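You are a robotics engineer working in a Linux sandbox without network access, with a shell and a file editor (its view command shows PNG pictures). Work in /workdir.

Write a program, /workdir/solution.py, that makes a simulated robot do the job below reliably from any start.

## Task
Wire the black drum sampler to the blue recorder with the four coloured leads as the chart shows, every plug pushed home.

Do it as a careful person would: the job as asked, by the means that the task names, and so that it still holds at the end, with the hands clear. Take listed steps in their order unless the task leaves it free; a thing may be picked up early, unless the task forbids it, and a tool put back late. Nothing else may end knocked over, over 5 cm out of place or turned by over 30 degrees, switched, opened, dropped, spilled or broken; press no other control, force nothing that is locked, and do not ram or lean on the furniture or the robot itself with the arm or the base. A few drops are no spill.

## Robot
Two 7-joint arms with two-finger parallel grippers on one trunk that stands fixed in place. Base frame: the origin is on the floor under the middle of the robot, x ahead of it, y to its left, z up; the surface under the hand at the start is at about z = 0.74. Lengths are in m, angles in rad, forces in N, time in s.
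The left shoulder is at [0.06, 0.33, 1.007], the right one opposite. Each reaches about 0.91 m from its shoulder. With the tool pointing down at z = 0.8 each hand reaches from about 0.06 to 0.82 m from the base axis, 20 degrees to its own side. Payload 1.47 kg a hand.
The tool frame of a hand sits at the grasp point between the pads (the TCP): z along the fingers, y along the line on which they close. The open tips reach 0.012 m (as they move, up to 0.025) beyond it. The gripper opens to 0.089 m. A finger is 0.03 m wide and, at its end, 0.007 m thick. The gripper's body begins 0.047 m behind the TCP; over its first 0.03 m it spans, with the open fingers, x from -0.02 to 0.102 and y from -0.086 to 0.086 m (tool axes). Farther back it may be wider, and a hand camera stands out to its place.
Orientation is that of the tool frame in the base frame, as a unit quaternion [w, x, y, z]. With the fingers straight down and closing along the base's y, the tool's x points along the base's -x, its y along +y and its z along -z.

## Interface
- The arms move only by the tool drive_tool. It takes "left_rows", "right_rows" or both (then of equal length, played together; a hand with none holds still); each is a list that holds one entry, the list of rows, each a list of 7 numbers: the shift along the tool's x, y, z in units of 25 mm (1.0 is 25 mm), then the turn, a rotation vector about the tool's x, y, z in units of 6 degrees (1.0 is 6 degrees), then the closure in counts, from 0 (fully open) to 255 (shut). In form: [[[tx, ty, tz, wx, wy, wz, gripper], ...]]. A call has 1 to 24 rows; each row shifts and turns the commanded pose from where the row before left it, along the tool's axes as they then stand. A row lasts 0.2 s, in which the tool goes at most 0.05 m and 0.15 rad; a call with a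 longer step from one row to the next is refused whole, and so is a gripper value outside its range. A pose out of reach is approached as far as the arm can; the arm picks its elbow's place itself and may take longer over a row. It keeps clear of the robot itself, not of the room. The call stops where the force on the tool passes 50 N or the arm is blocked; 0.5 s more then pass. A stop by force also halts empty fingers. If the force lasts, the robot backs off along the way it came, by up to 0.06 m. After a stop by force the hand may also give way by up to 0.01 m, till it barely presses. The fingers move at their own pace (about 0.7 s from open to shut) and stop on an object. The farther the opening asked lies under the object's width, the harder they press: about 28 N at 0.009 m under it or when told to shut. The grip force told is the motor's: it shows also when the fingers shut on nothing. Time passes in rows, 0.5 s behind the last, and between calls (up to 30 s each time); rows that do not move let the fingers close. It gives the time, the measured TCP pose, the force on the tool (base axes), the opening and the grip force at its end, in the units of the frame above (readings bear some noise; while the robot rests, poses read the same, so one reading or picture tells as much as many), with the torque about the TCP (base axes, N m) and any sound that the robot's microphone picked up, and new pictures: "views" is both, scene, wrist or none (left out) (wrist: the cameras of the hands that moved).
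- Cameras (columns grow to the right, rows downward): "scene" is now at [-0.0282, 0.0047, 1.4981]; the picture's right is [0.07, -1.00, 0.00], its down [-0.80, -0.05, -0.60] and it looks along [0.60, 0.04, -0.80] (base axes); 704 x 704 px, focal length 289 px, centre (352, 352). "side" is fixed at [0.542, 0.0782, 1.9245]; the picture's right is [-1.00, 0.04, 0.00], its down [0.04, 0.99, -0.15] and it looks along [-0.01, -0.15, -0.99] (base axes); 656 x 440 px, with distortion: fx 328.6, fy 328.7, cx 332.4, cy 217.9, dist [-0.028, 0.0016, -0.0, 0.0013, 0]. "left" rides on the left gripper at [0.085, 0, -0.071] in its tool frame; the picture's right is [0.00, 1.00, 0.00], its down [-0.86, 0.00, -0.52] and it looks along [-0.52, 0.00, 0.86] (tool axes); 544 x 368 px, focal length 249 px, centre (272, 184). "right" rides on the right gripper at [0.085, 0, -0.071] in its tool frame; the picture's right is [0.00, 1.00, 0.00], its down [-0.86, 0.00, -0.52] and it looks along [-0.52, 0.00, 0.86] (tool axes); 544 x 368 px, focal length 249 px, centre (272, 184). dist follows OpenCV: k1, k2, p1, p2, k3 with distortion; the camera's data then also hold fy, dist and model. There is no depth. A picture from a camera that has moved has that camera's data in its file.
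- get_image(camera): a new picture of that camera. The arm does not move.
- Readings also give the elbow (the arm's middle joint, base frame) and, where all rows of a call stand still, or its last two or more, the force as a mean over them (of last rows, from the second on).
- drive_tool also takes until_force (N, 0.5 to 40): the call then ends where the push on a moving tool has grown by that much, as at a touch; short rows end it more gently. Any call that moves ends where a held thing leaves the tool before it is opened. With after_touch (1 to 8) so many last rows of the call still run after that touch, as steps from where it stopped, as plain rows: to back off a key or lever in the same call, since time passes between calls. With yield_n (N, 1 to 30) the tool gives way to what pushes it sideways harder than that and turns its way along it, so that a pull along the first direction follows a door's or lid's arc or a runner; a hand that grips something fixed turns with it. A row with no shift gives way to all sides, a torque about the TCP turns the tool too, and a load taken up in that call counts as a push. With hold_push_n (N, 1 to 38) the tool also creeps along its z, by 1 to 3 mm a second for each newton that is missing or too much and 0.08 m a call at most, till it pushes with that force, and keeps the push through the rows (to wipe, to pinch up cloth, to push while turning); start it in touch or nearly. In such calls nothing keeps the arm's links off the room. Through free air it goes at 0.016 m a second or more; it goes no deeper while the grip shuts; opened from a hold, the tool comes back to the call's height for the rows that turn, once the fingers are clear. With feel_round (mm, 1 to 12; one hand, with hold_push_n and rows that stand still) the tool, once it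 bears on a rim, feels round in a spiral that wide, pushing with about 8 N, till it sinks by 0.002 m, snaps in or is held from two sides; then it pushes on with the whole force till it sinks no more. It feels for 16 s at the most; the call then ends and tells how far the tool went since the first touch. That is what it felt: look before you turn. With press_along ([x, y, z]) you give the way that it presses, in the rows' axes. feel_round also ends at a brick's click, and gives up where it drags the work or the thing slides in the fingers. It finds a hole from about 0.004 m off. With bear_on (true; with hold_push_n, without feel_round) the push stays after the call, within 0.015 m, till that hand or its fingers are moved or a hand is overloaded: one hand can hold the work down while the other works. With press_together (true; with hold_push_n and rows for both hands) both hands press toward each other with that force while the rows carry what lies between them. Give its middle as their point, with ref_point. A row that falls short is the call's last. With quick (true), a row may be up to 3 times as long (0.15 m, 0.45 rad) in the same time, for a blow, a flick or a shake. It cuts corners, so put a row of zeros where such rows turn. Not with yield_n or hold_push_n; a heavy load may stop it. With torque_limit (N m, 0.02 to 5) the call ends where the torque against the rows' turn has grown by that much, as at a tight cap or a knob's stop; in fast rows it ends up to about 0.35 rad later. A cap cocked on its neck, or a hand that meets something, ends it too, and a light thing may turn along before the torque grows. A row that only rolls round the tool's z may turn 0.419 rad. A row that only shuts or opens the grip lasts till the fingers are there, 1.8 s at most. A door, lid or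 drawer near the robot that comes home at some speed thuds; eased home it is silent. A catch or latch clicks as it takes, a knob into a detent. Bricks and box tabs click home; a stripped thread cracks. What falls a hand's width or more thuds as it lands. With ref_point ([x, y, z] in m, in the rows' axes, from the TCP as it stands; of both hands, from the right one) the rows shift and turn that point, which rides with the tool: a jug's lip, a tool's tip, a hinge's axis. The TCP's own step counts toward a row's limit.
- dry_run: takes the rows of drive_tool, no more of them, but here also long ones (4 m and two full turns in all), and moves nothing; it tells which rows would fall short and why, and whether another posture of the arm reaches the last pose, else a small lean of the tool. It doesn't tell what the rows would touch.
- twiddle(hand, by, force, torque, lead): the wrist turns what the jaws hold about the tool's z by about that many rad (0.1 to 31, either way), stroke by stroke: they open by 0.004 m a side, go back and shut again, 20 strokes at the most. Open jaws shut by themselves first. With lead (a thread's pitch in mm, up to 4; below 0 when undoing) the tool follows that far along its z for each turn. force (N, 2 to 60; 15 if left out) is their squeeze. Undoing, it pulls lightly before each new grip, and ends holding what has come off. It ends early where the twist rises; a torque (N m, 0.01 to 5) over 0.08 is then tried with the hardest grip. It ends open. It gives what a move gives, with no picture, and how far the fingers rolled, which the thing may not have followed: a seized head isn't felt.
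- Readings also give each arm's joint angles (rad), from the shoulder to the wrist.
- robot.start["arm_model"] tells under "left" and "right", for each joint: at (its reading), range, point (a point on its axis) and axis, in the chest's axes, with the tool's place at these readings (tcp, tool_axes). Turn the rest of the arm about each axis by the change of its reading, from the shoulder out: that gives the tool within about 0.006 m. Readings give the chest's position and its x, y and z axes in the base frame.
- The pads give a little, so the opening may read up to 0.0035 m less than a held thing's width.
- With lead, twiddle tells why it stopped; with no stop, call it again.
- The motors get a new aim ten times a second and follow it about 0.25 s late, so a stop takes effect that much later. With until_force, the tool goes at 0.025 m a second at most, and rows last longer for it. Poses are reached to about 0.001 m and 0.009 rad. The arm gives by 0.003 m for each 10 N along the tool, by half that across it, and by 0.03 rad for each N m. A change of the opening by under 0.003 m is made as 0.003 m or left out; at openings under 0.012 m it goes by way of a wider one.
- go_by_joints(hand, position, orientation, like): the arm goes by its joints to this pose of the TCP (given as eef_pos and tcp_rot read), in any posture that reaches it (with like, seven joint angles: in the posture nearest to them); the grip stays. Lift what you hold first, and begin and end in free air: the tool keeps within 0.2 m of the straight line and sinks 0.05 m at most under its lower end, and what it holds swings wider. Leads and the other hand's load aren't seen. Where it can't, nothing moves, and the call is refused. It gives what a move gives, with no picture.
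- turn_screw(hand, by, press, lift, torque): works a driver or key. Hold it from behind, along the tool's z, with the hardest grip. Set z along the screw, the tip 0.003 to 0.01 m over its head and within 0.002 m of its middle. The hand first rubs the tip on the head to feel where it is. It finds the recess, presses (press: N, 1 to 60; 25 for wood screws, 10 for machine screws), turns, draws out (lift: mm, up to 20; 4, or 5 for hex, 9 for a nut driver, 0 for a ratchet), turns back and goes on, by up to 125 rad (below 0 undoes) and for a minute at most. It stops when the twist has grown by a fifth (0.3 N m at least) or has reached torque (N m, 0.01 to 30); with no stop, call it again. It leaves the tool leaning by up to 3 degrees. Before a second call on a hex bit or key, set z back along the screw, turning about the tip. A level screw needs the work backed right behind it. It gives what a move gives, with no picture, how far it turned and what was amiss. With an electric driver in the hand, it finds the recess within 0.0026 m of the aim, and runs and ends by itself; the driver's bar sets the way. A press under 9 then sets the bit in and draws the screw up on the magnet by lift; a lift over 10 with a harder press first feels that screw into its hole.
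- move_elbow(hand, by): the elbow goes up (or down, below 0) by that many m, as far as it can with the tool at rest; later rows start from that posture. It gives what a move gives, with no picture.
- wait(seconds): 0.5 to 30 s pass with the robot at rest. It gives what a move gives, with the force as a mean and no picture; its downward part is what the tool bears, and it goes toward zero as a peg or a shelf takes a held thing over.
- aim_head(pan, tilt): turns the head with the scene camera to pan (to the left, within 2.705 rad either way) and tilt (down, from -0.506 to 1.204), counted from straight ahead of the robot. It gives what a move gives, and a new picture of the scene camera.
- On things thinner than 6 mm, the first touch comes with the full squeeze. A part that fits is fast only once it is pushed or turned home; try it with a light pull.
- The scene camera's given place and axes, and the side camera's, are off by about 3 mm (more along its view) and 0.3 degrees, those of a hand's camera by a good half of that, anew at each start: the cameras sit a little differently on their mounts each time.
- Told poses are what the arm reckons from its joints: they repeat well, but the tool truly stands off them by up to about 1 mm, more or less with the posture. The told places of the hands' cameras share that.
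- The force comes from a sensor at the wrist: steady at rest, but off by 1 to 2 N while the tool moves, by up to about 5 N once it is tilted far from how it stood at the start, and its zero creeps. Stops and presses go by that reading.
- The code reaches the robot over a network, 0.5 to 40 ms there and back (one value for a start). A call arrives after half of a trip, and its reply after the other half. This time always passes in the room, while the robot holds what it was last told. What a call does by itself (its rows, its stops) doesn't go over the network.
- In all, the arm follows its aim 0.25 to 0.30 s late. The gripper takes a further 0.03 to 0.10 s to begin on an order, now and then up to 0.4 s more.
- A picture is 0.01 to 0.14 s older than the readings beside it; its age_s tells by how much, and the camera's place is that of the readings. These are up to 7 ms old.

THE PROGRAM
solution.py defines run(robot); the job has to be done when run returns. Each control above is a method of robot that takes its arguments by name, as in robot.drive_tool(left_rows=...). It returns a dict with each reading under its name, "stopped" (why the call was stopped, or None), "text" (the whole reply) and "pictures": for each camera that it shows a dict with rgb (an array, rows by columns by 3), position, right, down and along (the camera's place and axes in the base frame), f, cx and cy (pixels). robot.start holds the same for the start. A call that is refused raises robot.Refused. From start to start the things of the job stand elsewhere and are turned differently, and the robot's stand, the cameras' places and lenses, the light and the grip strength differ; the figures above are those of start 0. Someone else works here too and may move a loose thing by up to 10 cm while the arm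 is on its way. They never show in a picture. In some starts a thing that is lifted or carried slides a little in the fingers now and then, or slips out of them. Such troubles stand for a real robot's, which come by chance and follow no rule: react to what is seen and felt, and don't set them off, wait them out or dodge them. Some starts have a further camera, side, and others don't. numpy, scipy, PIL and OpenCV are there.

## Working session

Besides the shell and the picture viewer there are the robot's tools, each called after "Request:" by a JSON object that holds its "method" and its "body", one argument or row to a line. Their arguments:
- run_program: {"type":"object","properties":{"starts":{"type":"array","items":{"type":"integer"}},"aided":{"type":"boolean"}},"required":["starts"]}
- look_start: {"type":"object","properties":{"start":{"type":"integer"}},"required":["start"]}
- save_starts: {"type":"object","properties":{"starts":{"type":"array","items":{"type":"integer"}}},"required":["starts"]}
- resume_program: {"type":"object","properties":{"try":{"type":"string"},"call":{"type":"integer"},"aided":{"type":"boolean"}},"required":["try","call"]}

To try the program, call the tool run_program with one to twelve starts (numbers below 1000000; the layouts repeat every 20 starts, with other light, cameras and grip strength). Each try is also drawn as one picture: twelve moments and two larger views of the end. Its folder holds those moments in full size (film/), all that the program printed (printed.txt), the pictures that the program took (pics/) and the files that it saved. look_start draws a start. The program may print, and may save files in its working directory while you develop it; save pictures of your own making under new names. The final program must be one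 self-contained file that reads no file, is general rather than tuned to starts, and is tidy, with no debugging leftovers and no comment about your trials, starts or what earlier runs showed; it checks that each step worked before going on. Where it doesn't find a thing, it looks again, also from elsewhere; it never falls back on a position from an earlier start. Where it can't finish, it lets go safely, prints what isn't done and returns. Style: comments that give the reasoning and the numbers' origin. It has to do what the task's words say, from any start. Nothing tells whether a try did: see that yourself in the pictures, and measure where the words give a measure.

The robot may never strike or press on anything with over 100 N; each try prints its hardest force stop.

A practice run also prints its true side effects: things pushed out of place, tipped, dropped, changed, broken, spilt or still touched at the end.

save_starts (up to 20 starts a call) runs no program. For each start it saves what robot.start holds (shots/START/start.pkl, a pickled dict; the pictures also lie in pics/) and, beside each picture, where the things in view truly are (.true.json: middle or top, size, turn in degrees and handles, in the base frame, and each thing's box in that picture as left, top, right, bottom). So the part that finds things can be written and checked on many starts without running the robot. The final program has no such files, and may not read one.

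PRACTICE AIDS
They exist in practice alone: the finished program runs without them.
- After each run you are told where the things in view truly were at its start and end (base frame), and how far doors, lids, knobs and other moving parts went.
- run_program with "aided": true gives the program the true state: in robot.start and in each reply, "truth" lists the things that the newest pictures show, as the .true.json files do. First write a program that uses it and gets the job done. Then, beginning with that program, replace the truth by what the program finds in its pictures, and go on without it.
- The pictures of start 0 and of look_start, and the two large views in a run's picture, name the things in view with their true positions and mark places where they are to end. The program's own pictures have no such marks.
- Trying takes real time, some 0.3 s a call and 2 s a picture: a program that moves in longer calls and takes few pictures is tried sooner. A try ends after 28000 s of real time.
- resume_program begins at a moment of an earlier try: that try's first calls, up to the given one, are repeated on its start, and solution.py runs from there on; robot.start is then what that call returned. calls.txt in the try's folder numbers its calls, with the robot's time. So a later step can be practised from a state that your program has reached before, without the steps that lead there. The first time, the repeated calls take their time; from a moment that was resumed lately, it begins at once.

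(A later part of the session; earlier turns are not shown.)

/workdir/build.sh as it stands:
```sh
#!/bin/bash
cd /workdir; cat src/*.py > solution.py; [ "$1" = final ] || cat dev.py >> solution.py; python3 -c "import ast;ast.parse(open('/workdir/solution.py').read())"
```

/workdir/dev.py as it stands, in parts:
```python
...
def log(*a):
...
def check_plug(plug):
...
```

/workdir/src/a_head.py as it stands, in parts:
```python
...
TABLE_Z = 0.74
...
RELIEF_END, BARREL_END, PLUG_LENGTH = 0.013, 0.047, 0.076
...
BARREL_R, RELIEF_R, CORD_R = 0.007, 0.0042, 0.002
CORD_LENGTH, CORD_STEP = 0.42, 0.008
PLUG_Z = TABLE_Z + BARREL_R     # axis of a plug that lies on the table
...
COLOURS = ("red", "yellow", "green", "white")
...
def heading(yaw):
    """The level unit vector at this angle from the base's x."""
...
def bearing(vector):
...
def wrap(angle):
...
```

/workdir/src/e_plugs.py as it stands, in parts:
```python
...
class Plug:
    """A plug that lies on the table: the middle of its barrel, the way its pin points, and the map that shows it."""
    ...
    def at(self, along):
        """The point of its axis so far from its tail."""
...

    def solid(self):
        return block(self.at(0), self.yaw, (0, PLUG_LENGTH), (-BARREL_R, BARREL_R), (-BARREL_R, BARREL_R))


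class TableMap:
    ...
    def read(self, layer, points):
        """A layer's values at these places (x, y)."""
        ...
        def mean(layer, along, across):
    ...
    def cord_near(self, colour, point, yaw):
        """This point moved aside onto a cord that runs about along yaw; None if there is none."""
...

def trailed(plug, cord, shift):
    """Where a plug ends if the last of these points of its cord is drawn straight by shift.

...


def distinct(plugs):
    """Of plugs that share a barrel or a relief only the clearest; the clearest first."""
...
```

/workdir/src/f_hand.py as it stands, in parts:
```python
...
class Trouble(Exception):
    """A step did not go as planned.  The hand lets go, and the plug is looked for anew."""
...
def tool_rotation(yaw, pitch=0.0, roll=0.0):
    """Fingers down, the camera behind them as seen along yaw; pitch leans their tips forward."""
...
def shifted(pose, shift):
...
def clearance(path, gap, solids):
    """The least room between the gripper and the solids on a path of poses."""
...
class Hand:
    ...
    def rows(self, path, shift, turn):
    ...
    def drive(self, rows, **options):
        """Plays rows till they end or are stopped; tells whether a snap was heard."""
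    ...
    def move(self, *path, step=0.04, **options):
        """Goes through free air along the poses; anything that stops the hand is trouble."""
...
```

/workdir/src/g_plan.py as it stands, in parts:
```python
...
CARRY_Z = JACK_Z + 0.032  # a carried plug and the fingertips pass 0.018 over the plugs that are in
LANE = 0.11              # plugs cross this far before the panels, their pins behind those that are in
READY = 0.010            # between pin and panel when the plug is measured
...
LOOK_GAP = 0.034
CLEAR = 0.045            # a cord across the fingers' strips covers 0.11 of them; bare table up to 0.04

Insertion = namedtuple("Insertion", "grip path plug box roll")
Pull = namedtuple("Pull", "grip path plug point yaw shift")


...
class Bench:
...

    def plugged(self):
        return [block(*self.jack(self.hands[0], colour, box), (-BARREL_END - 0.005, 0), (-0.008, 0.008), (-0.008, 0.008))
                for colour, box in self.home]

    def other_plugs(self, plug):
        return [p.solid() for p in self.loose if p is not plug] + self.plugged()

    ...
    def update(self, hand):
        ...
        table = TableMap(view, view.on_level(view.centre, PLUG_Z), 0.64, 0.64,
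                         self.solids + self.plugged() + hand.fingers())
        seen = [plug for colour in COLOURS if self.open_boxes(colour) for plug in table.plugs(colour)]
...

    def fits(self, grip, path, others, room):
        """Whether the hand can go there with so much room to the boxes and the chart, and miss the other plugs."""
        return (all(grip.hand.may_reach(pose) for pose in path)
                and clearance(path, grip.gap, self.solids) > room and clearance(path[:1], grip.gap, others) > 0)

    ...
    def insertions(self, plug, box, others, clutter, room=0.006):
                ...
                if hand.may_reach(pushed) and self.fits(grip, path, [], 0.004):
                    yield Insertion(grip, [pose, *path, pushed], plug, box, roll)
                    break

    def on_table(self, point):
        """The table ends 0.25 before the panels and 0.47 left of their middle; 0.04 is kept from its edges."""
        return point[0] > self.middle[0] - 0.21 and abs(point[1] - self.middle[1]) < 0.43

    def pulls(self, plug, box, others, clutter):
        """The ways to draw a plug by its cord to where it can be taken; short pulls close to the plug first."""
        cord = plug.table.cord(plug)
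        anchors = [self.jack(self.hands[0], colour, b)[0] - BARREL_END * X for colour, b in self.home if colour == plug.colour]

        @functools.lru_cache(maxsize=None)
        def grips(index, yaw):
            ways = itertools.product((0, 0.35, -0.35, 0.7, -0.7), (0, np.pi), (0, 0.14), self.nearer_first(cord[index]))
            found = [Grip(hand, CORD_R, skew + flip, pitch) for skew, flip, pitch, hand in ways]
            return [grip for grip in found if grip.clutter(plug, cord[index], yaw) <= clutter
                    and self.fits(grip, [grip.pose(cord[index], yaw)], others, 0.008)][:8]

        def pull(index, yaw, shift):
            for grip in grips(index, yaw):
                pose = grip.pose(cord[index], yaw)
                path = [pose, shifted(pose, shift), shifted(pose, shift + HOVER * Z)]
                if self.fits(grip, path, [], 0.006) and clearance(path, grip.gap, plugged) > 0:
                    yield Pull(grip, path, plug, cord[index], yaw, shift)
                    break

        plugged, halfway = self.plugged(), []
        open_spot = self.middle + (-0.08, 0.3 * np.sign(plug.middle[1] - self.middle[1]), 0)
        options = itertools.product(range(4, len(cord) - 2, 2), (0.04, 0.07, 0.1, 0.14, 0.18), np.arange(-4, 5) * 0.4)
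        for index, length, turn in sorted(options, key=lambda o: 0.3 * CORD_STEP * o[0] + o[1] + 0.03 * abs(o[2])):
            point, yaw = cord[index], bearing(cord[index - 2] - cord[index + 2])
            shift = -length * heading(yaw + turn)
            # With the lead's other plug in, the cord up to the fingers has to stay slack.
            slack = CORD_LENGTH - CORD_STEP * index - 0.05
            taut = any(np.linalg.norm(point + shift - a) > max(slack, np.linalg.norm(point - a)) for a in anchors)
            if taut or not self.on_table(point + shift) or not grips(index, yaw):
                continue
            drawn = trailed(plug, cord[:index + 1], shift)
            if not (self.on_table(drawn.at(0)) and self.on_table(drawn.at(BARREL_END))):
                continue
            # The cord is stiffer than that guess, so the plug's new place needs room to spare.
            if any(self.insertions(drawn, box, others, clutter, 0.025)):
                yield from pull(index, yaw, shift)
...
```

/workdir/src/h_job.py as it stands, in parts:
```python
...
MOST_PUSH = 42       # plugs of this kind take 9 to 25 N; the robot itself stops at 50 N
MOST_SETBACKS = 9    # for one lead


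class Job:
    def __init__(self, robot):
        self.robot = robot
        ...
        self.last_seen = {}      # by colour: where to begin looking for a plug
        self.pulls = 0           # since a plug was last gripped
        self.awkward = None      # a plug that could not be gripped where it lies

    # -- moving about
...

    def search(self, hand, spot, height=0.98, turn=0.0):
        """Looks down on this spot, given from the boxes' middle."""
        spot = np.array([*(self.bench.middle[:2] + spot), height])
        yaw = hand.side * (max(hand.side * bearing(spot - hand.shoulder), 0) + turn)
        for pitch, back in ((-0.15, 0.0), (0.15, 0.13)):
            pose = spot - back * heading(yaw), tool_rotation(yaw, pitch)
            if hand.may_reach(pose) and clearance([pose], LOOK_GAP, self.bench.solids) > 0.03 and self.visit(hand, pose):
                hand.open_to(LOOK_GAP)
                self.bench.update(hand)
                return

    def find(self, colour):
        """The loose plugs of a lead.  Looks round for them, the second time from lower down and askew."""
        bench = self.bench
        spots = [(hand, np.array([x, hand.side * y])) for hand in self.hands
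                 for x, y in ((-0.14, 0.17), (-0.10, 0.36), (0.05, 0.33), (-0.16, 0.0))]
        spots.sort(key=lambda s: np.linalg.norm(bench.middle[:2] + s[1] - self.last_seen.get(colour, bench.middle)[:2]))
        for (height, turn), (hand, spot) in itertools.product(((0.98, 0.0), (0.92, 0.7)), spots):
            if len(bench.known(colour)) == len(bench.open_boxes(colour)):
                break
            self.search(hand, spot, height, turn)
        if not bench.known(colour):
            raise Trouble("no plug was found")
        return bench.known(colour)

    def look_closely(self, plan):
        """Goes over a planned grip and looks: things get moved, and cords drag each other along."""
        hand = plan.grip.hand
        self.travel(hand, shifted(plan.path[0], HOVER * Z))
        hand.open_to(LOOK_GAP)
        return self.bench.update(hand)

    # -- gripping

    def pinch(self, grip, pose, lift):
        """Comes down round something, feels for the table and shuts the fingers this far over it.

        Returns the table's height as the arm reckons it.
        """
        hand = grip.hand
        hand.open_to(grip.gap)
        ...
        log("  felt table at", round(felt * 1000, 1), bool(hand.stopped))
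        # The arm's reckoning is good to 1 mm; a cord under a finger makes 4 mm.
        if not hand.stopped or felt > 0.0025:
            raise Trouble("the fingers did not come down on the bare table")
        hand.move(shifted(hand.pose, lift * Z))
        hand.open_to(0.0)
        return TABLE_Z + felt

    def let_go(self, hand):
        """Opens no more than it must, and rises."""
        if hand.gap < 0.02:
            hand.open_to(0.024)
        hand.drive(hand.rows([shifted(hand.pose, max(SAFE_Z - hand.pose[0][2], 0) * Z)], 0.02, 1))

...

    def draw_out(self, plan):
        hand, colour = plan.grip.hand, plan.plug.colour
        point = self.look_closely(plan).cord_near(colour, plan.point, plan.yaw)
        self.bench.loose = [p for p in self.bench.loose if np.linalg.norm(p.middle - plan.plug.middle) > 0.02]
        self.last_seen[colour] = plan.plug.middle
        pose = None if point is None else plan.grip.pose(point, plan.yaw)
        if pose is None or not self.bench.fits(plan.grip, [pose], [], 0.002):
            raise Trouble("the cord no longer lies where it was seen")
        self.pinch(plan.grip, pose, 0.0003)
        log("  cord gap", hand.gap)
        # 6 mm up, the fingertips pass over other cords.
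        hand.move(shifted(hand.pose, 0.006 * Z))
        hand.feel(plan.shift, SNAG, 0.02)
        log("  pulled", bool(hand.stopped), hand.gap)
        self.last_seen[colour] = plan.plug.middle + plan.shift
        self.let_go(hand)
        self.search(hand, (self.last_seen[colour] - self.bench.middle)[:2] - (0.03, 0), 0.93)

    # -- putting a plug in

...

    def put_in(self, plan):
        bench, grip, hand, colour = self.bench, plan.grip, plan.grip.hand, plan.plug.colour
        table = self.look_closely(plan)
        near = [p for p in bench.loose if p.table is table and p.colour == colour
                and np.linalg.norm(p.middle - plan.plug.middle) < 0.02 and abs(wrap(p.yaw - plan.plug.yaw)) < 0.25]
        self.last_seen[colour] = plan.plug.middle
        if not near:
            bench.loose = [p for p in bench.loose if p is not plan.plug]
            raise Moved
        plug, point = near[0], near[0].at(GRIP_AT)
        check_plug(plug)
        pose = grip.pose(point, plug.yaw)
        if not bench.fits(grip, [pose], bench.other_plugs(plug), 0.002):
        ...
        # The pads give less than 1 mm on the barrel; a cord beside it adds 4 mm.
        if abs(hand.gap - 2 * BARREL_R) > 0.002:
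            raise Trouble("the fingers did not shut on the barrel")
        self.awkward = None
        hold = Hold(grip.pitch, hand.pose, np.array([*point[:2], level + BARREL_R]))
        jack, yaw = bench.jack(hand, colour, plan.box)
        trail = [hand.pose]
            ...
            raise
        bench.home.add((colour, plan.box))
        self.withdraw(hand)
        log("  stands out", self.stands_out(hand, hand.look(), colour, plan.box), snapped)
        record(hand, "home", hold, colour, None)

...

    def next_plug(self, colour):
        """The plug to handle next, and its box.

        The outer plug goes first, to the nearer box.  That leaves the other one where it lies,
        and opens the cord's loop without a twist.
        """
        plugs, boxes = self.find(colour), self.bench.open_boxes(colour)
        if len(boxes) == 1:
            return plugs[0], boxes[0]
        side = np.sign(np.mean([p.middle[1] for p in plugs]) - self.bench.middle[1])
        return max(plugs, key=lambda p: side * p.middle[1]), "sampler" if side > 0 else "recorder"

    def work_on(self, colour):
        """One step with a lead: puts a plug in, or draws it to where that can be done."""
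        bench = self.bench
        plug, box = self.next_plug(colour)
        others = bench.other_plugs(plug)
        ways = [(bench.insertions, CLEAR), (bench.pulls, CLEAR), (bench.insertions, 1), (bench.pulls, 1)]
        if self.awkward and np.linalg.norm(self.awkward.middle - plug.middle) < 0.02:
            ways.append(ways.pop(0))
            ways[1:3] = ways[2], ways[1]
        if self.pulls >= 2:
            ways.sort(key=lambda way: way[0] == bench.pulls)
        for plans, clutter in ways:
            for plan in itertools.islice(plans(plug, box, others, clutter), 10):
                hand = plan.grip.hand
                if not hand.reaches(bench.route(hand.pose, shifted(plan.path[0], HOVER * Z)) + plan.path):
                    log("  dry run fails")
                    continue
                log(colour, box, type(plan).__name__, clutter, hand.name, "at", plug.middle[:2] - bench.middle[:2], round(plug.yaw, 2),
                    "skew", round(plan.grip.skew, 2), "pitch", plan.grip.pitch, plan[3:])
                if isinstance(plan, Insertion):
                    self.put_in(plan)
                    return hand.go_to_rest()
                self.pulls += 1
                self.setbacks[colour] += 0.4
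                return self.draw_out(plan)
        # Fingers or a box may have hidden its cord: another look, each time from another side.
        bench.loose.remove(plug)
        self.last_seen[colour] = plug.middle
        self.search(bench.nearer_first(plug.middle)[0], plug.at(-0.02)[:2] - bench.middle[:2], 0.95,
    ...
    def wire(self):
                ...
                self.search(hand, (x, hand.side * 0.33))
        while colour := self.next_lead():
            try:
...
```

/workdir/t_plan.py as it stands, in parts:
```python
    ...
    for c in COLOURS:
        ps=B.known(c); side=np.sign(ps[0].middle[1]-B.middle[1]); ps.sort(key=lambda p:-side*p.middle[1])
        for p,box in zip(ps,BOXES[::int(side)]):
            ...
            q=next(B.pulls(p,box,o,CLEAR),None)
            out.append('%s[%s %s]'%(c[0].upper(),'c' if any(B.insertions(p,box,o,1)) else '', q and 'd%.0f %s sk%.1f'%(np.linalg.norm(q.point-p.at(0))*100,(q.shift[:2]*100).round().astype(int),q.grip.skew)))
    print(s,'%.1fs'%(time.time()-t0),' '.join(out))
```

View /workdir/tmp/m.png

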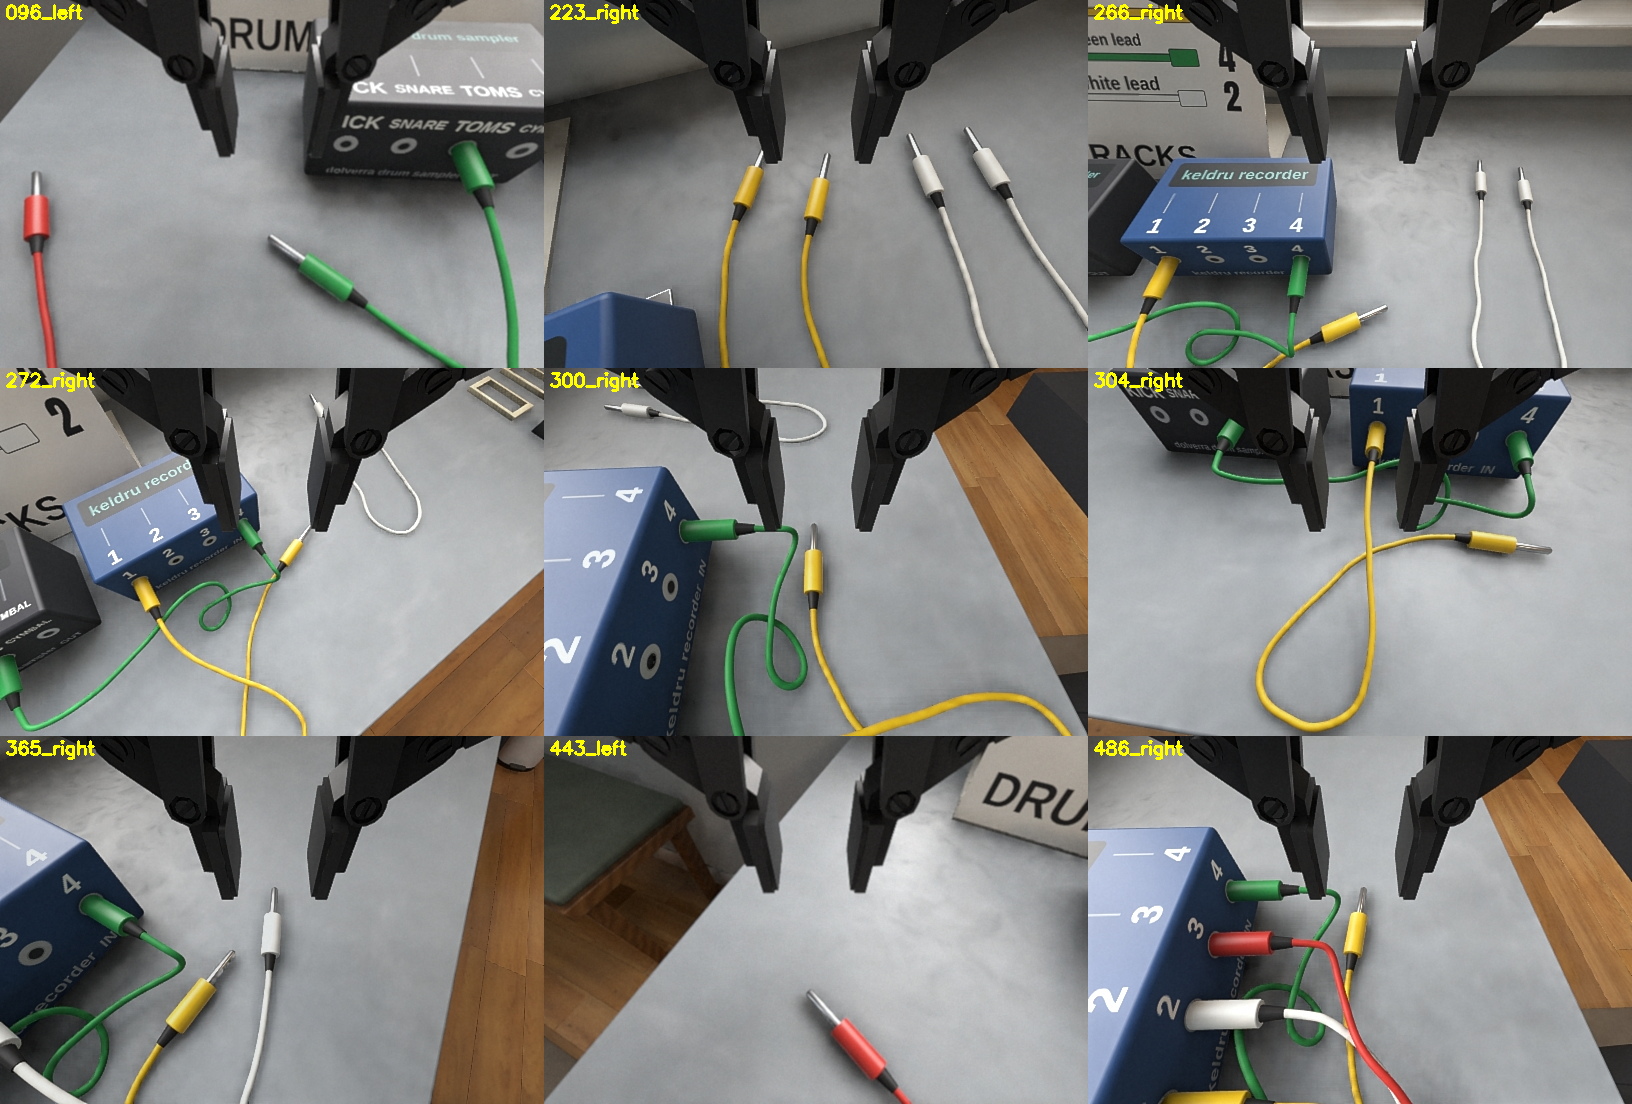

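```bash
cd /workdir && grep -E "Insertion|^ *[0-9.]+ #[0-9]+ [a-z]+ (sam|rec)" runs/008_start{18,9,5}/log.txt | cut -d: -f2 | cut -c1-90 | head -24; sed -n '/#88 TROUBLE/,+0p;/#8[0-8] /p' runs/014_start8/log.txt | cut -c1-120 | tail -5; grep -h "push " runs/014_start*/log.txt | awk '{print $4}' | sort -n | tail -5 | tr '\n' ' '; grep -h "aim\|stands" runs/014_start{8,12}/log.txt | cut -c12-80 | paste - - | cut -c1-110
```

```text
  44.6 #26 yellow sampler right at [ 0.077 -0.26 ] 0.25 gap 0.026 pitch 0.0 roll 0.25
  83.6 #56 yellow recorder right at [-0.06  -0.174] -0.88 gap 0.026 pitch 0.14 roll 0.0
 110.4 #77 yellow recorder right at [-0.048 -0.05 ] -0.54 gap 0.026 pitch 0.0 roll 0.0
 142.8 #105 yellow recorder right at [-0.048 -0.048] -0.54 gap 0.026 pitch 0.0 roll 0.0
 171.8 #129 green recorder left at [-0.064  0.273] -0.14 gap 0.026 pitch 0.0 roll -0.25
 212.3 #158 green sampler left at [-0.107  0.187] 1.14 gap 0.026 pitch 0.0 roll 0.0
 247.9 #185 red recorder left at [0.159 0.395] 0.27 gap 0.026 pitch 0.28 roll 0.0
 304.1 #226 red sampler left at [-0.119  0.193] 1.13 gap 0.026 pitch 0.0 roll 0.0
 367.3 #276 white sampler right at [ 0.129 -0.407] 0.55 gap 0.038 pitch 0.14 roll 0.0
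 407.5 #307 white recorder right at [-0.075 -0.272] -0.94 gap 0.026 pitch 0.0 roll 0.0
  42.0 #26 yellow sampler right at [-0.075 -0.134] 0.09 gap 0.026 pitch 0.0 roll 0.25
  77.6 #54 yellow recorder right at [-0.083 -0.169] -0.89 gap 0.026 pitch 0.0 roll 0.0
 105.2 #75 yellow recorder right at [-0.042 -0.055] -0.5 gap 0.026 pitch 0.0 roll 0.0
 146.7 #116 green recorder left at [-0.03   0.241] -0.44 gap 0.038 pitch 0.0 roll 0.0
 197.1 #151 green recorder right at [-0.036 -0.163] -0.65 gap 0.032 pitch 0.14 roll 0.0
 245.5 #189 green sampler left at [-0.081  0.167] 1.05 gap 0.026 pitch 0.0 roll 0.0
 285.4 #224 white sampler right at [-0.009 -0.384] 0.25 gap 0.032 pitch 0.0 roll 0.0
 332.6 #260 white recorder right at [-0.102 -0.274] -1.03 gap 0.026 pitch 0.0 roll 0.0
 370.9 #287 red recorder left at [0.133 0.39 ] 0.08 gap 0.026 pitch 0.0 roll 0.0
 417.3 #318 red recorder right at [-0.052 -0.13 ] -0.38 gap 0.026 pitch 0.0 roll 0.0
 446.7 #341 red recorder right at [-0.048 -0.124] -0.41 gap 0.026 pitch 0.0 roll 0.0
 474.6 #364 red recorder right at [-0.048 -0.124] -0.43 gap 0.026 pitch 0.0 roll 0.0
  50.2 #29 green recorder left at [-0.042  0.259] 0.07 gap 0.026 pitch 0.0 roll 0.0
 102.6 #71 white sampler right at [-0.016 -0.36 ] -0.11 gap 0.026 pitch 0.0 roll 0.0
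 117.8 #82   clutter 0.035
 125.0 #86   felt table at -0.8 True
 131.4 #88   gap 0.02
 131.4 #88 TROUBLE green the fingers did not shut on the barrel
 131.4 #88 TROUBLE green the fingers did not shut on the barrel
20.4 20.6 20.7 21.4 24.5   aim [-1.2 -0.6  0.6] [-0.  1. -3.]	  stands out 0.001972769708609566 True
   aim [ 0.5 -1.6  0.4] [-0.   0.8 -2.7]	   stands out 0.0006276996518128145 True
   aim [-3.7 -1.1  0.3] [-0.   0.5 -2. ]	   stands out -0.00024534871797547014 True
   aim [-1.4 -1.4  0.1] [ 0.   1.2 -2.3]	   stands out 0.0001830519294394907 True
   aim [-0.3 -1.4  0.5] [-0.   1.  -2.5]	   stands out 0.0007943474024402764 True
   aim [ 0.3 -2.1  0.4] [-0.   1.  -2.5]	   stands out 0.00010208919490427987 True
  aim [-0.7 -0.   1. ] [0. 0. 0.]	  stands out -0.0016283036529005472 True
  aim [0.4 0.  0.3] [-0.  -0.7 -0.8]	   stands out 0.002018761448615406 True
   aim [-1.4  0.3 -1.2] [-0.  -0.5  1.3]	   stands out -0.003330020865714569 True
   aim [-3.1  1.  -1. ] [0.  0.5 1.3]	   stands out -0.002628029078972527 True
   aim [-0.4  4.3 -1.5] [-0.  -1.4  1.5]	   stands out -0.004028287301764747 True
   aim [1.3 0.4 0.9] [ 0.  -0.   0.2]	   stands out -0.0025787359835721564 True
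   aim [-1.7 -0.1  1. ] [ 0.   0.1 -0.8]	   stands out 0.00039941916851239656 True
   aim [ 2.7  3.2 -0.9] [-0.  -2.   2.1]	   stands out -0.002291053637575157 True
```

```bash
cd /workdir && python3 - <<'E'
f='src/e_plugs.py'; s=open(f).read()
a=s.index("def trailed("); b=s.index("def distinct(")
s=s[:a]+s[b:]
s=s.replace('''    def solid(self):
''','''    def moved(self, pivot, shift, turn):
        """The plug turned about a point, and shifted."""
        middle = pivot + shift + Rotation.from_rotvec(turn * Z).apply(self.middle - pivot)
        return Plug(self.colour, middle, self.yaw + turn, self.table)

    def solid(self):
''')
open(f,'w').write(s)

f='src/g_plan.py'; s=open(f).read()
s=s.replace("LANE = 0.11              #","LANE = 0.125             #")
s=s.replace('''Insertion = namedtuple("Insertion", "grip path plug box roll")
Pull = namedtuple("Pull", "grip path plug point yaw shift")
''','''DRAW_LIFT = 0.012        # while drawing a plug, the fingertips pass over other cords

# A plan takes hold at a point of a plug or its cord, which runs along yaw there; its path begins with that grip.
Insertion = namedtuple("Insertion", "plug grip point yaw path box roll")
Draw = namedtuple("Draw", "plug grip point yaw path drawn")
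''')
s=s.replace("up to 0.04\n\nDRAW","up to 0.04\nDRAW")
s=s.replace('''    def plugged(self):
        return [block(*self.jack(self.hands[0], colour, box), (-BARREL_END - 0.005, 0), (-0.008, 0.008), (-0.008, 0.008))
                for colour, box in self.home]
''','''    def plugged(self, cord):
        """The plugs that are in, with this much of their cords, which stand out stiffly at first."""
        return [block(*self.jack(self.hands[0], colour, box), (-BARREL_END - cord, 0), (-0.008, 0.008), (-0.008, 0.008))
                for colour, box in self.home]
''')
s=s.replace("if p is not plug] + self.plugged()","if p is not plug] + self.plugged(0.025)")
s=s.replace("self.solids + self.plugged() + hand.fingers())","self.solids + self.plugged(0.005) + hand.fingers())")
s=s.replace("yield Insertion(grip, [pose, *path, pushed], plug, box, roll)","yield Insertion(plug, grip, point, plug.yaw, [pose, *path, pushed], box, roll)")
a=s.index("    def on_table(")
s=s[:a]+'''    def on_table(self, point):
        """The table ends 0.25 before the panels and 0.47 left of their middle; 0.05 is kept from its edges."""
        return point[0] > self.middle[0] - 0.20 and abs(point[1] - self.middle[1]) < 0.42

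    def draws(self, plug, box, others, clutter):
        """The ways to draw a plug to where it can be taken; short ways, and grips close to the plug, first.

        The cord is stiff and the plug slides easily, so it goes along much as if it were fixed to the
        fingers.  That holds for any way within 0.05 of the plug, and farther off for a pull.
        """
        cord = plug.table.cord(plug)
        # (cord between the fingers and the tail, radius, point, yaw)
        handles = [(0.0, BARREL_R, plug.at(GRIP_AT), plug.yaw)]
        handles += [(CORD_STEP * i, CORD_R, cord[i], bearing(cord[i - 2] - cord[i + 2])) for i in range(4, len(cord) - 2, 2)]
        anchors = [self.jack(self.hands[0], colour, b)[0] - BARREL_END * X for colour, b in self.home if colour == plug.colour]
        plugged = self.plugged(0.0)
        open_spot = self.middle + (-0.08, 0.3 * np.sign(plug.middle[1] - self.middle[1]), 0)
        halfway = []

        @functools.lru_cache(maxsize=None)
        def grips(handle):
            _, radius, point, yaw = handles[handle]
            skews = (0, 0.35, -0.35) if radius == BARREL_R else (0, 0.35, -0.35, 0.7, -0.7)
            found = [Grip(hand, radius, skew + flip, pitch) for skew, flip, pitch, hand
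                     in itertools.product(skews, (0, np.pi), (0, 0.14), self.nearer_first(point))]
            return [grip for grip in found if grip.clutter(plug, point, yaw) <= clutter
                    and self.fits(grip, [grip.pose(point, yaw)], others, 0.008)][:8]

        def plan(handle, shift, turn, drawn):
            point, yaw = handles[handle][2:]
            for grip in grips(handle):
                start, end = grip.pose(point, yaw), grip.pose(point + shift, yaw + turn)
                path = [start, shifted(start, DRAW_LIFT * Z), shifted(end, DRAW_LIFT * Z), end, shifted(end, HOVER * Z)]
                if self.fits(grip, path, [], 0.006) and clearance(path, grip.gap, plugged) > 0:
                    yield Draw(plug, grip, point, yaw, path, drawn)
                    break

        options = [(length + 0.5 * behind + 0.07 * abs(turn), handle, -length * heading(yaw + way), turn)
                   for handle, (behind, _, _, yaw) in enumerate(handles) if grips(handle)
                   for length in (0.04, 0.07, 0.1, 0.14, 0.18, 0.23)
                   for way in (np.arange(-5, 7) * np.pi / 6 if behind < 0.05 else np.arange(-2, 3) * 0.4)
                   for turn in ((0, 0.8, -0.8, 1.6, -1.6) if behind < 0.05 else (0,))]
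        for _, handle, shift, turn in sorted(options, key=lambda option: option[0]):
            behind, _, point, _ = handles[handle]
            drawn = plug.moved(point, shift, turn)
            # With the lead's other plug in, the cord up to the fingers keeps 0.08 of slack.
            taut = any(np.linalg.norm(point + shift - a) > max(CORD_LENGTH - behind - 0.08, np.linalg.norm(point - a))
                       for a in anchors)
            if taut or not all(map(self.on_table, (point + shift, drawn.at(0), drawn.at(BARREL_END)))):
                continue
            # The plug's new place is only a guess, so it needs room to spare: from the boxes, and
            # from the cords that hang before them.
            among_cords = abs(drawn.middle[1] - self.middle[1]) < 0.22 and any(c != plug.colour for c, _ in self.home)
            if not among_cords and any(self.insertions(drawn, box, others, CLEAR, 0.025)):
                yield from plan(handle, shift, turn, drawn)
            else:
                halfway.append((np.linalg.norm(drawn.middle - open_spot) + 0.05 * abs(drawn.yaw), handle, shift, turn, drawn))
        # Where one draw won't do, the first brings the plug as near as it can to the open table.
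        for _, *option in sorted(halfway, key=lambda option: option[0]):
            yield from plan(*option)


'''
open(f,'w').write(s)

f='src/h_job.py'; s=open(f).read()
s=s.replace('''        self.pulls = 0           # since a plug was last gripped
        self.awkward = None      # a plug that could not be gripped where it lies
''','''        self.draws = 0           # since a plug was last carried
        self.failed = []         # plans whose grip went wrong
''')
a=s.index("    def search("); b=s.index("    # -- gripping")
s=s[:a]+'''    def search(self, hand, spot, height=0.98, turn=0.0):
        """Looks down on a spot.  The picture shows about 0.13 before and behind it, clear of the fingers."""
        spot = np.array([*spot[:2], height])
        yaw = hand.side * (max(hand.side * bearing(spot - hand.shoulder), 0) + turn)
        # Where the hand can't get over the spot, it looks at it from farther back.
        for pitch, back in ((-0.15, 0.0), (0.15, 0.08), (0.35, 0.16)):
            pose = spot - back * heading(yaw), tool_rotation(yaw, pitch)
            if hand.may_reach(pose) and clearance([pose], LOOK_GAP, self.bench.solids) > 0.03 and self.visit(hand, pose):
                hand.open_to(LOOK_GAP)
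                self.bench.update(hand)
                return

    def find(self, colour):
        """The loose plugs of a lead.  Looks round for them, the second time from lower down and askew."""
        bench = self.bench
        likely = self.last_seen.get(colour, bench.middle)
        looks = [(bench.nearer_first(likely)[0], likely)] if colour in self.last_seen else []
        for hand in bench.nearer_first(likely):
            spots = [bench.middle + (x, hand.side * y, 0)
                     for x, y in ((-0.14, 0.17), (-0.10, 0.38), (0.05, 0.27), (0.15, 0.38), (-0.14, 0.0))]
            looks += [(hand, spot) for spot in sorted(spots, key=lambda spot: np.linalg.norm(spot - likely))]
        for (height, turn), (hand, spot) in itertools.product(((0.98, 0.0), (0.92, 0.7)), looks):
            if len(bench.known(colour)) == len(bench.open_boxes(colour)):
                break
            self.search(hand, spot, height, turn)
        if not bench.known(colour):
            raise Trouble("no plug was found")
        return bench.known(colour)

    def look_closely(self, plan):
        """Goes over a planned grip and looks again: things get moved, and cords drag each other along.

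        Returns the point to grip and the tool's pose for it.
        """
        bench, grip, colour = self.bench, plan.grip, plan.plug.colour
        self.travel(grip.hand, shifted(plan.path[0], HOVER * Z))
        grip.hand.open_to(LOOK_GAP)
        table = bench.update(grip.hand)
        self.last_seen[colour] = plan.plug.middle
        bench.loose = [p for p in bench.loose if p is not plan.plug]
        if grip.radius == CORD_R:
            point, yaw, others = table.cord_near(colour, plan.point, plan.yaw), plan.yaw, []
        else:
            plug = next((p for p in bench.loose if p.table is table and p.colour == colour
                         and np.linalg.norm(p.middle - plan.plug.middle) < 0.02 and abs(wrap(p.yaw - plan.yaw)) < 0.25), None)
            if plug is None:
                raise Moved
            check_plug(plug)
            point, yaw, others = plug.at(GRIP_AT), plug.yaw, bench.other_plugs(plug)
            log("  clutter", round(grip.clutter(plug, point, yaw), 3))
            if grip.clutter(plug, point, yaw) > CLEAR + 0.02 and grip.clutter(plan.plug, plan.point, plan.yaw) <= CLEAR:
                raise Moved
        # Less room is asked than in planning, so that a millimetre doesn't upset the plan.
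        if point is None or not bench.fits(grip, [grip.pose(point, yaw)], others, 0.002, -0.004):
            raise Moved
        # From here on, both plugs of the lead get moved.
        bench.loose = [p for p in bench.loose if p.colour != colour]
        return point, grip.pose(point, yaw)

'''+s[b:]
s=s.replace('''    def pinch(self, grip, pose, lift):
        """Comes down round something, feels for the table and shuts the fingers this far over it.

        Returns the table's height as the arm reckons it.
        """''','''    def pinch(self, grip, pose, highest):
        """Comes down round something, feels for the table and shuts the fingers just over it.

        They may come to stand this high at most.  Returns how high they stood.
        """''')
s=s.replace('''        # The arm's reckoning is good to 1 mm; a cord under a finger makes 4 mm.
        if not hand.stopped or felt > 0.0025:
            raise Trouble("the fingers did not come down on the bare table")
        hand.move(shifted(hand.pose, lift * Z))
        hand.open_to(0.0)
        return TABLE_Z + felt
''','''        if not hand.stopped or felt > highest:
            raise Trouble("the fingers did not get down to the table")
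        hand.move(shifted(hand.pose, grip.radius / 7 * Z))
        hand.open_to(0.0)
        return felt
''')
s=s.replace('''        if hand.gap < 0.02:
            hand.open_to(0.024)
''','''        if hand.closure == 255:
            hand.open_to(max(hand.gap + 0.01, 0.024))
''')
a=s.index("    def draw_out("); b=s.index("    # -- putting a plug in")
s=s[:a]+'''    def draw_out(self, plan):
        hand = plan.grip.hand
        _, pose = self.look_closely(plan)
        self.failed.append(plan)
        # For this it will do if a finger stands on another cord.
        self.pinch(plan.grip, pose, 0.007)
        log("  draw gap", hand.gap)
        if hand.gap < 0.0015:
            raise Trouble("the fingers shut on nothing")
        offset = hand.pose[0] - plan.path[0][0]
        hand.drive(hand.rows([shifted(pose, offset) for pose in plan.path[1:3]], 0.02, 0.1), until_force=5)
        log("  drawn", bool(hand.stopped), hand.gap, "expect", plan.drawn.middle[:2] - self.bench.middle[:2], round(plan.drawn.yaw, 2))
        if not hand.stopped:
            self.failed.clear()
            self.last_seen[plan.plug.colour] = plan.drawn.middle
        hand.feel((pose[0][2] + 0.004 - hand.pose[0][2]) * Z, 3, 0.004)
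        self.let_go(hand)

'''+s[b:]
a=s.index("    def put_in("); b=s.index("        jack, yaw = bench.jack(hand, colour, plan.box)")
s=s[:a]+'''    def put_in(self, plan):
        bench, hand, colour = self.bench, plan.grip.hand, plan.plug.colour
        point, pose = self.look_closely(plan)
        self.failed.append(plan)
        # The arm's reckoning is good to 1 mm; a cord under a finger makes 4 mm.
        felt = self.pinch(plan.grip, pose, 0.0025)
        log("  gap", hand.gap)
        if not holds_barrel(hand):
            raise Trouble("the fingers did not shut on the barrel alone")
        self.draws, self.failed = 0, []
        hold = Hold(plan.grip.pitch, hand.pose, np.array([*point[:2], PLUG_Z + felt]))
'''+s[b:]
s=s.replace('''                if abs(hand.gap - 2 * BARREL_R) > 0.002:
                    raise Trouble("the plug has slipped")''','''                if not holds_barrel(hand):
                    raise Trouble("the plug has slipped")''')
s=s.replace('''        bench.home.add((colour, plan.box))
''','''        bench.home.add((colour, plan.box))
        # The cord draws the other plug back with it, about as far as the lane.
        self.last_seen[colour] = np.array([min(point[0], bench.middle[0] - 0.03), point[1], PLUG_Z])
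''')
s=s.replace('''class Job:
''','''def holds_barrel(hand):
    """The pads give less than 1 mm on a barrel; a cord beside it adds 4 mm, and the relief is 6 mm thinner."""
    return abs(hand.gap - 2 * BARREL_R) < 0.002


class Job:
''')
a=s.index("    def next_plug("); b=s.index("        while colour := self.next_lead():")
s=s[:a]+'''    def next_plug(self, colour):
        """The plug to handle next, and its box.

        The inner plug goes first, to the nearer box.  The other one then stays out on the open
        table, away from the cords that hang before the boxes.
        """
        plugs, boxes = self.find(colour), self.bench.open_boxes(colour)
        if len(boxes) == 1:
            return plugs[0], boxes[0]
        side = np.sign(np.mean([p.middle[1] for p in plugs]) - self.bench.middle[1])
        return min(plugs, key=lambda p: side * p.middle[1]), "sampler" if side > 0 else "recorder"

    def choose(self, plug, box):
        """The best plan for a plug that hasn't failed already and is in reach; or None."""
        bench = self.bench
        others = bench.other_plugs(plug)
        ways = [(bench.insertions, CLEAR), (bench.draws, CLEAR), (bench.draws, 1), (bench.insertions, 1)]
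        if self.draws >= 3:
            ways.insert(1, ways.pop())
        for plans, clutter in ways:
            untried = (plan for plan in plans(plug, box, others, clutter)
                       if not any(type(plan) is type(f) and np.linalg.norm(plan.point - f.point) < 0.012 for f in self.failed))
            for plan in itertools.islice(untried, 12):
                hand = plan.grip.hand
                self.use(hand)
                if hand.reaches(bench.route(hand.pose, shifted(plan.path[0], HOVER * Z)) + plan.path):
                    log(plug.colour, box, type(plan).__name__, clutter, hand.name, "at", plug.middle[:2] - bench.middle[:2], round(plug.yaw, 2),
                        "skew", round(plan.grip.skew, 2), "pitch", plan.grip.pitch, "behind %.2f" % np.linalg.norm(plan.point - plug.at(0)) * (plan.grip.radius == CORD_R), getattr(plan, "roll", ""))
                    return plan
                log("  dry run fails")
        return None

    def work_on(self, colour):
        """One step with a lead: puts a plug in, or draws it to where that can be done."""
        plug, box = self.next_plug(colour)
        plan = self.choose(plug, box)
        if isinstance(plan, Insertion):
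            self.put_in(plan)
            plan.grip.hand.go_to_rest()
        elif plan:
            self.draws += 1
            self.setbacks[colour] += 0.4
            self.draw_out(plan)
        else:
            # Fingers or a box may have hidden its cord: another look, each time from another side.
            self.bench.loose.remove(plug)
            self.last_seen[colour], self.failed = plug.middle, []
            self.search(self.bench.nearer_first(plug.middle)[0], plug.at(-0.04), 0.95, 0.6 * (int(self.setbacks[colour]) % 3))
            raise Trouble("no way was found to take the plug")

    def next_lead(self):
        """A half-done lead first, lest its plug be buried; then from the front and the inside, so that
        no lead is drawn through another."""
        bench = self.bench

        def rank(colour):
            places = [p.middle[0] + abs(p.middle[1] - bench.middle[1]) for p in bench.known(colour)]
            return self.setbacks[colour] // (MOST_SETBACKS / 2), len(bench.open_boxes(colour)), np.mean(places or [np.inf])

        return min((c for c in COLOURS if bench.open_boxes(c) and self.setbacks[c] < MOST_SETBACKS), key=rank, default=None)

    def wire(self):
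        for hand in self.hands:
            for x in (-0.07, 0.13):
                self.search(hand, self.bench.middle + (x, hand.side * 0.33, 0))
        self.last_seen = {plug.colour: plug.middle for plug in self.bench.loose}
        log("known", [len(self.bench.known(c)) for c in COLOURS])
'''+s[b:]
s=s.replace("MOST_SETBACKS = 9 ","MOST_SETBACKS = 14")
open(f,'w').write(s)
f='src/g_plan.py'; s=open(f).read()
s=s.replace("def fits(self, grip, path, others, room):","def fits(self, grip, path, others, room, plug_room=0.0):")
s=s.replace("clearance(path[:1], grip.gap, others) > 0)","clearance(path[:1], grip.gap, others) > plug_room)")
open(f,'w').write(s)
s=open('t_plan.py').read()
s=s.replace("ps.sort(key=lambda p:-side*p.middle[1])","ps.sort(key=lambda p:side*p.middle[1])").replace("B.pulls","B.draws").replace("(q.shift[:2]*100)","((q.drawn.middle-p.middle)[:2]*100)").replace("sk%.1f'%(","sk%.1f t%.1f'%(").replace("q.grip.skew)))","q.grip.skew,q.drawn.yaw-p.yaw)))")
open('t_plan.py','w').write(s)
E
./build.sh; python3 t_plan.py
```

```text
0 2.3s r r Y[ None] Y[c d8 [-4 -2] sk0.7 t0.0] G[ d3 [4 6] sk-0.7 t0.0] g(0,0,-0.25) w w
1 1.9s r r(0,0,-0.25) Y[ d8 [-13   5] sk0.3 t0.0] y(0,0,0.25) G[ d3 [1 7] sk0.0 t0.0] g(0,0,-0.5) w(0,0.14,0) w(0,0.14,0)
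2 3.0s r r Y[ d3 [-4  2] sk0.0 t0.0] y G[ d6 [-3  2] sk0.0 t0.0] g(0,0,-0.25) W[ d8 [-5 -5] sk-0.3 t0.0] w
3 1.2s R[c d3 [-4  0] sk3.1 t0.0] r(0.2,0,0) Y[ d3 [-4  2] sk0.0 t0.0] y g g(0,0,-0.25) w w
4 1.9s r r Y[ d18 [-3 -6] sk0.0 t0.0] y g(0,0.14,0) g w w
5 0.7s r r y(0.4,0.28,0) y g G[c d3 [2 4] sk0.3 t0.0] w w
6 2.6s r r y(0.4,0.14,0) y G[ d3 [5 5] sk-0.7 t0.0] g(0,0,-0.25) w(-0.4,0,0) w(-0.4,0,0)
7 0.6s r r(0,0,-0.5) y(0,0.28,0) Y[c d3 [-4  0] sk0.0 t0.0] g g(-0.2,0,-0.5) w w
8 1.2s R[c d8 [-3 -3] sk0.0 t0.0] R[c d3 [-4  0] sk0.0 t0.0] y y g g W[c d3 [2 4] sk0.0 t0.0] w(-0.2,0,0)
9 0.1s r r y y(0,0,0.25) g g w w
10 0.8s r(0.2,0,0) r(0.4,0,-0.25) y(0,0,0.25) y(0,0.28,0.5) g g(0,0,-0.25) W[ d5 [-3 -2] sk0.0 t0.0] W[ d8 [-7  0] sk-0.3 t0.0]
11 0.1s r(0,0.14,0) r y y g g w w
12 0.5s r r(0.2,0.14,0) Y[ d14 [-12  -7] sk0.7 t0.0] y(0.2,0.28,0.25) g g(0,0,-0.5) w(0,0.14,0) w(0,0.14,0.25)
13 0.7s r r y(0.2,0,0) Y[c d6 [-3  3] sk0.0 t0.0] g g(0,0,-0.25) w w
14 0.1s r r(0.2,0,0) y(0.2,0.14,0) y(0,0,0.25) g(0,0.14,0) g w w
15 0.1s r r y y g(-0.4,0.28,0) g w w
16 1.7s r r y(0.2,0.28,0) y G[ d3 [4 6] sk-0.3 t0.0] g(0,0,-0.25) w w
17 0.1s r r(0,0,-0.25) y y g g(0,0,-0.25) w w
18 0.7s r(0,0.28,0) r(0,0.14,0) y y(0,0,0.25) g G[c d3 [-3  3] sk0.0 t0.0] w(-0.2,0.14,0) w(-0.4,0.28,0)
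19 0.1s r r(0.2,0,0) y(0.2,0,0) y g g w w
```

```bash
cd /workdir && python3 - <<'E'
f='src/g_plan.py'; s=open(f).read()
s=s.replace('''        options = [(length + 0.5 * behind + 0.07 * abs(turn), handle, -length * heading(yaw + way), turn)
                   for handle, (behind, _, _, yaw) in enumerate(handles) if grips(handle)
''','''        options = [(length + 0.5 * behind + 0.07 * abs(turn) + 0.02 * abs(way), handle,
                    length * heading(bearing(point - plug.middle) + way), turn)
                   for handle, (behind, _, point, _) in enumerate(handles) if grips(handle)
''')
s=s.replace("np.arange(-2, 3) * 0.4)","np.arange(-2, 3) * 0.3)")
s=s.replace('''            if not among_cords and any(self.insertions(drawn, box, others, CLEAR, 0.025)):''','''            swept = np.array([plug.moved(point, part * shift, part * turn).at(along)
                              for part in np.linspace(0.2, 1, 9) for along in np.linspace(0, PLUG_LENGTH, 5)])
            if min(solid.distance(swept) for solid in self.solids) < 0:
                continue
            if (not among_cords and all(solid.distance(swept) > 0.005 for solid in others)
                    and any(self.insertions(drawn, box, others, CLEAR, 0.025))):''')
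open(f,'w').write(s)
E
./build.sh; python3 t_plan.py | grep -o "^[0-9]* [0-9.]*s\|[A-Z]\[[^t]*t[-0-9.]*\]\|[A-Z]\[c* None\]" | tr '\n' ' '
```

```text
0 2.6s Y[ None] Y[c d8 [-4 -1] sk0.7 t0.0] G[ d3 [-7 -2] sk-0.3 t0.0] 1 1.7s Y[ d8 [-13   5] sk0.3 t0.0] G[ d3 [-7 -2] sk0.0 t0.0] 2 4.0s Y[ d3 [-4  1] sk0.0 t0.0] G[ d3 [-4  0] sk0.0 t0.0] W[ d8 [-17  -5] sk-0.3 t0.0] 3 1.1s R[c d5 [-4  0] sk3.1 t0.0] Y[ d3 [-4  1] sk0.0 t0.0] 4 2.3s Y[ d16 [-11  -8] sk0.0 t0.0] 5 0.6s G[c d5 [-3 -2] sk0.0 t0.0] 6 1.2s G[ d3 [-7 -2] sk-0.3 t0.0] 7 0.4s Y[c d3 [-4  0] sk0.0 t0.0] 8 0.8s R[c d8 [-3 -2] sk0.0 t0.0] R[c d3 [-4  0] sk0.0 t0.0] W[c d3 [-3 -2] sk3.1 t0.0] 9 0.1s 10 0.7s W[ d5 [-3 -2] sk0.0 t0.0] W[ d8 [-5 -5] sk-0.3 t0.0] 11 0.1s 12 0.3s Y[ d14 [-16  -7] sk0.7 t0.0] 13 0.5s Y[c d6 [-4 -1] sk0.0 t0.0] 14 0.1s 15 0.1s 16 0.9s G[ d3 [-7  1] sk0.0 t0.0] 17 0.1s 18 0.4s G[c d3 [-4  1] sk0.0 t0.0] 19 0.1s 
```

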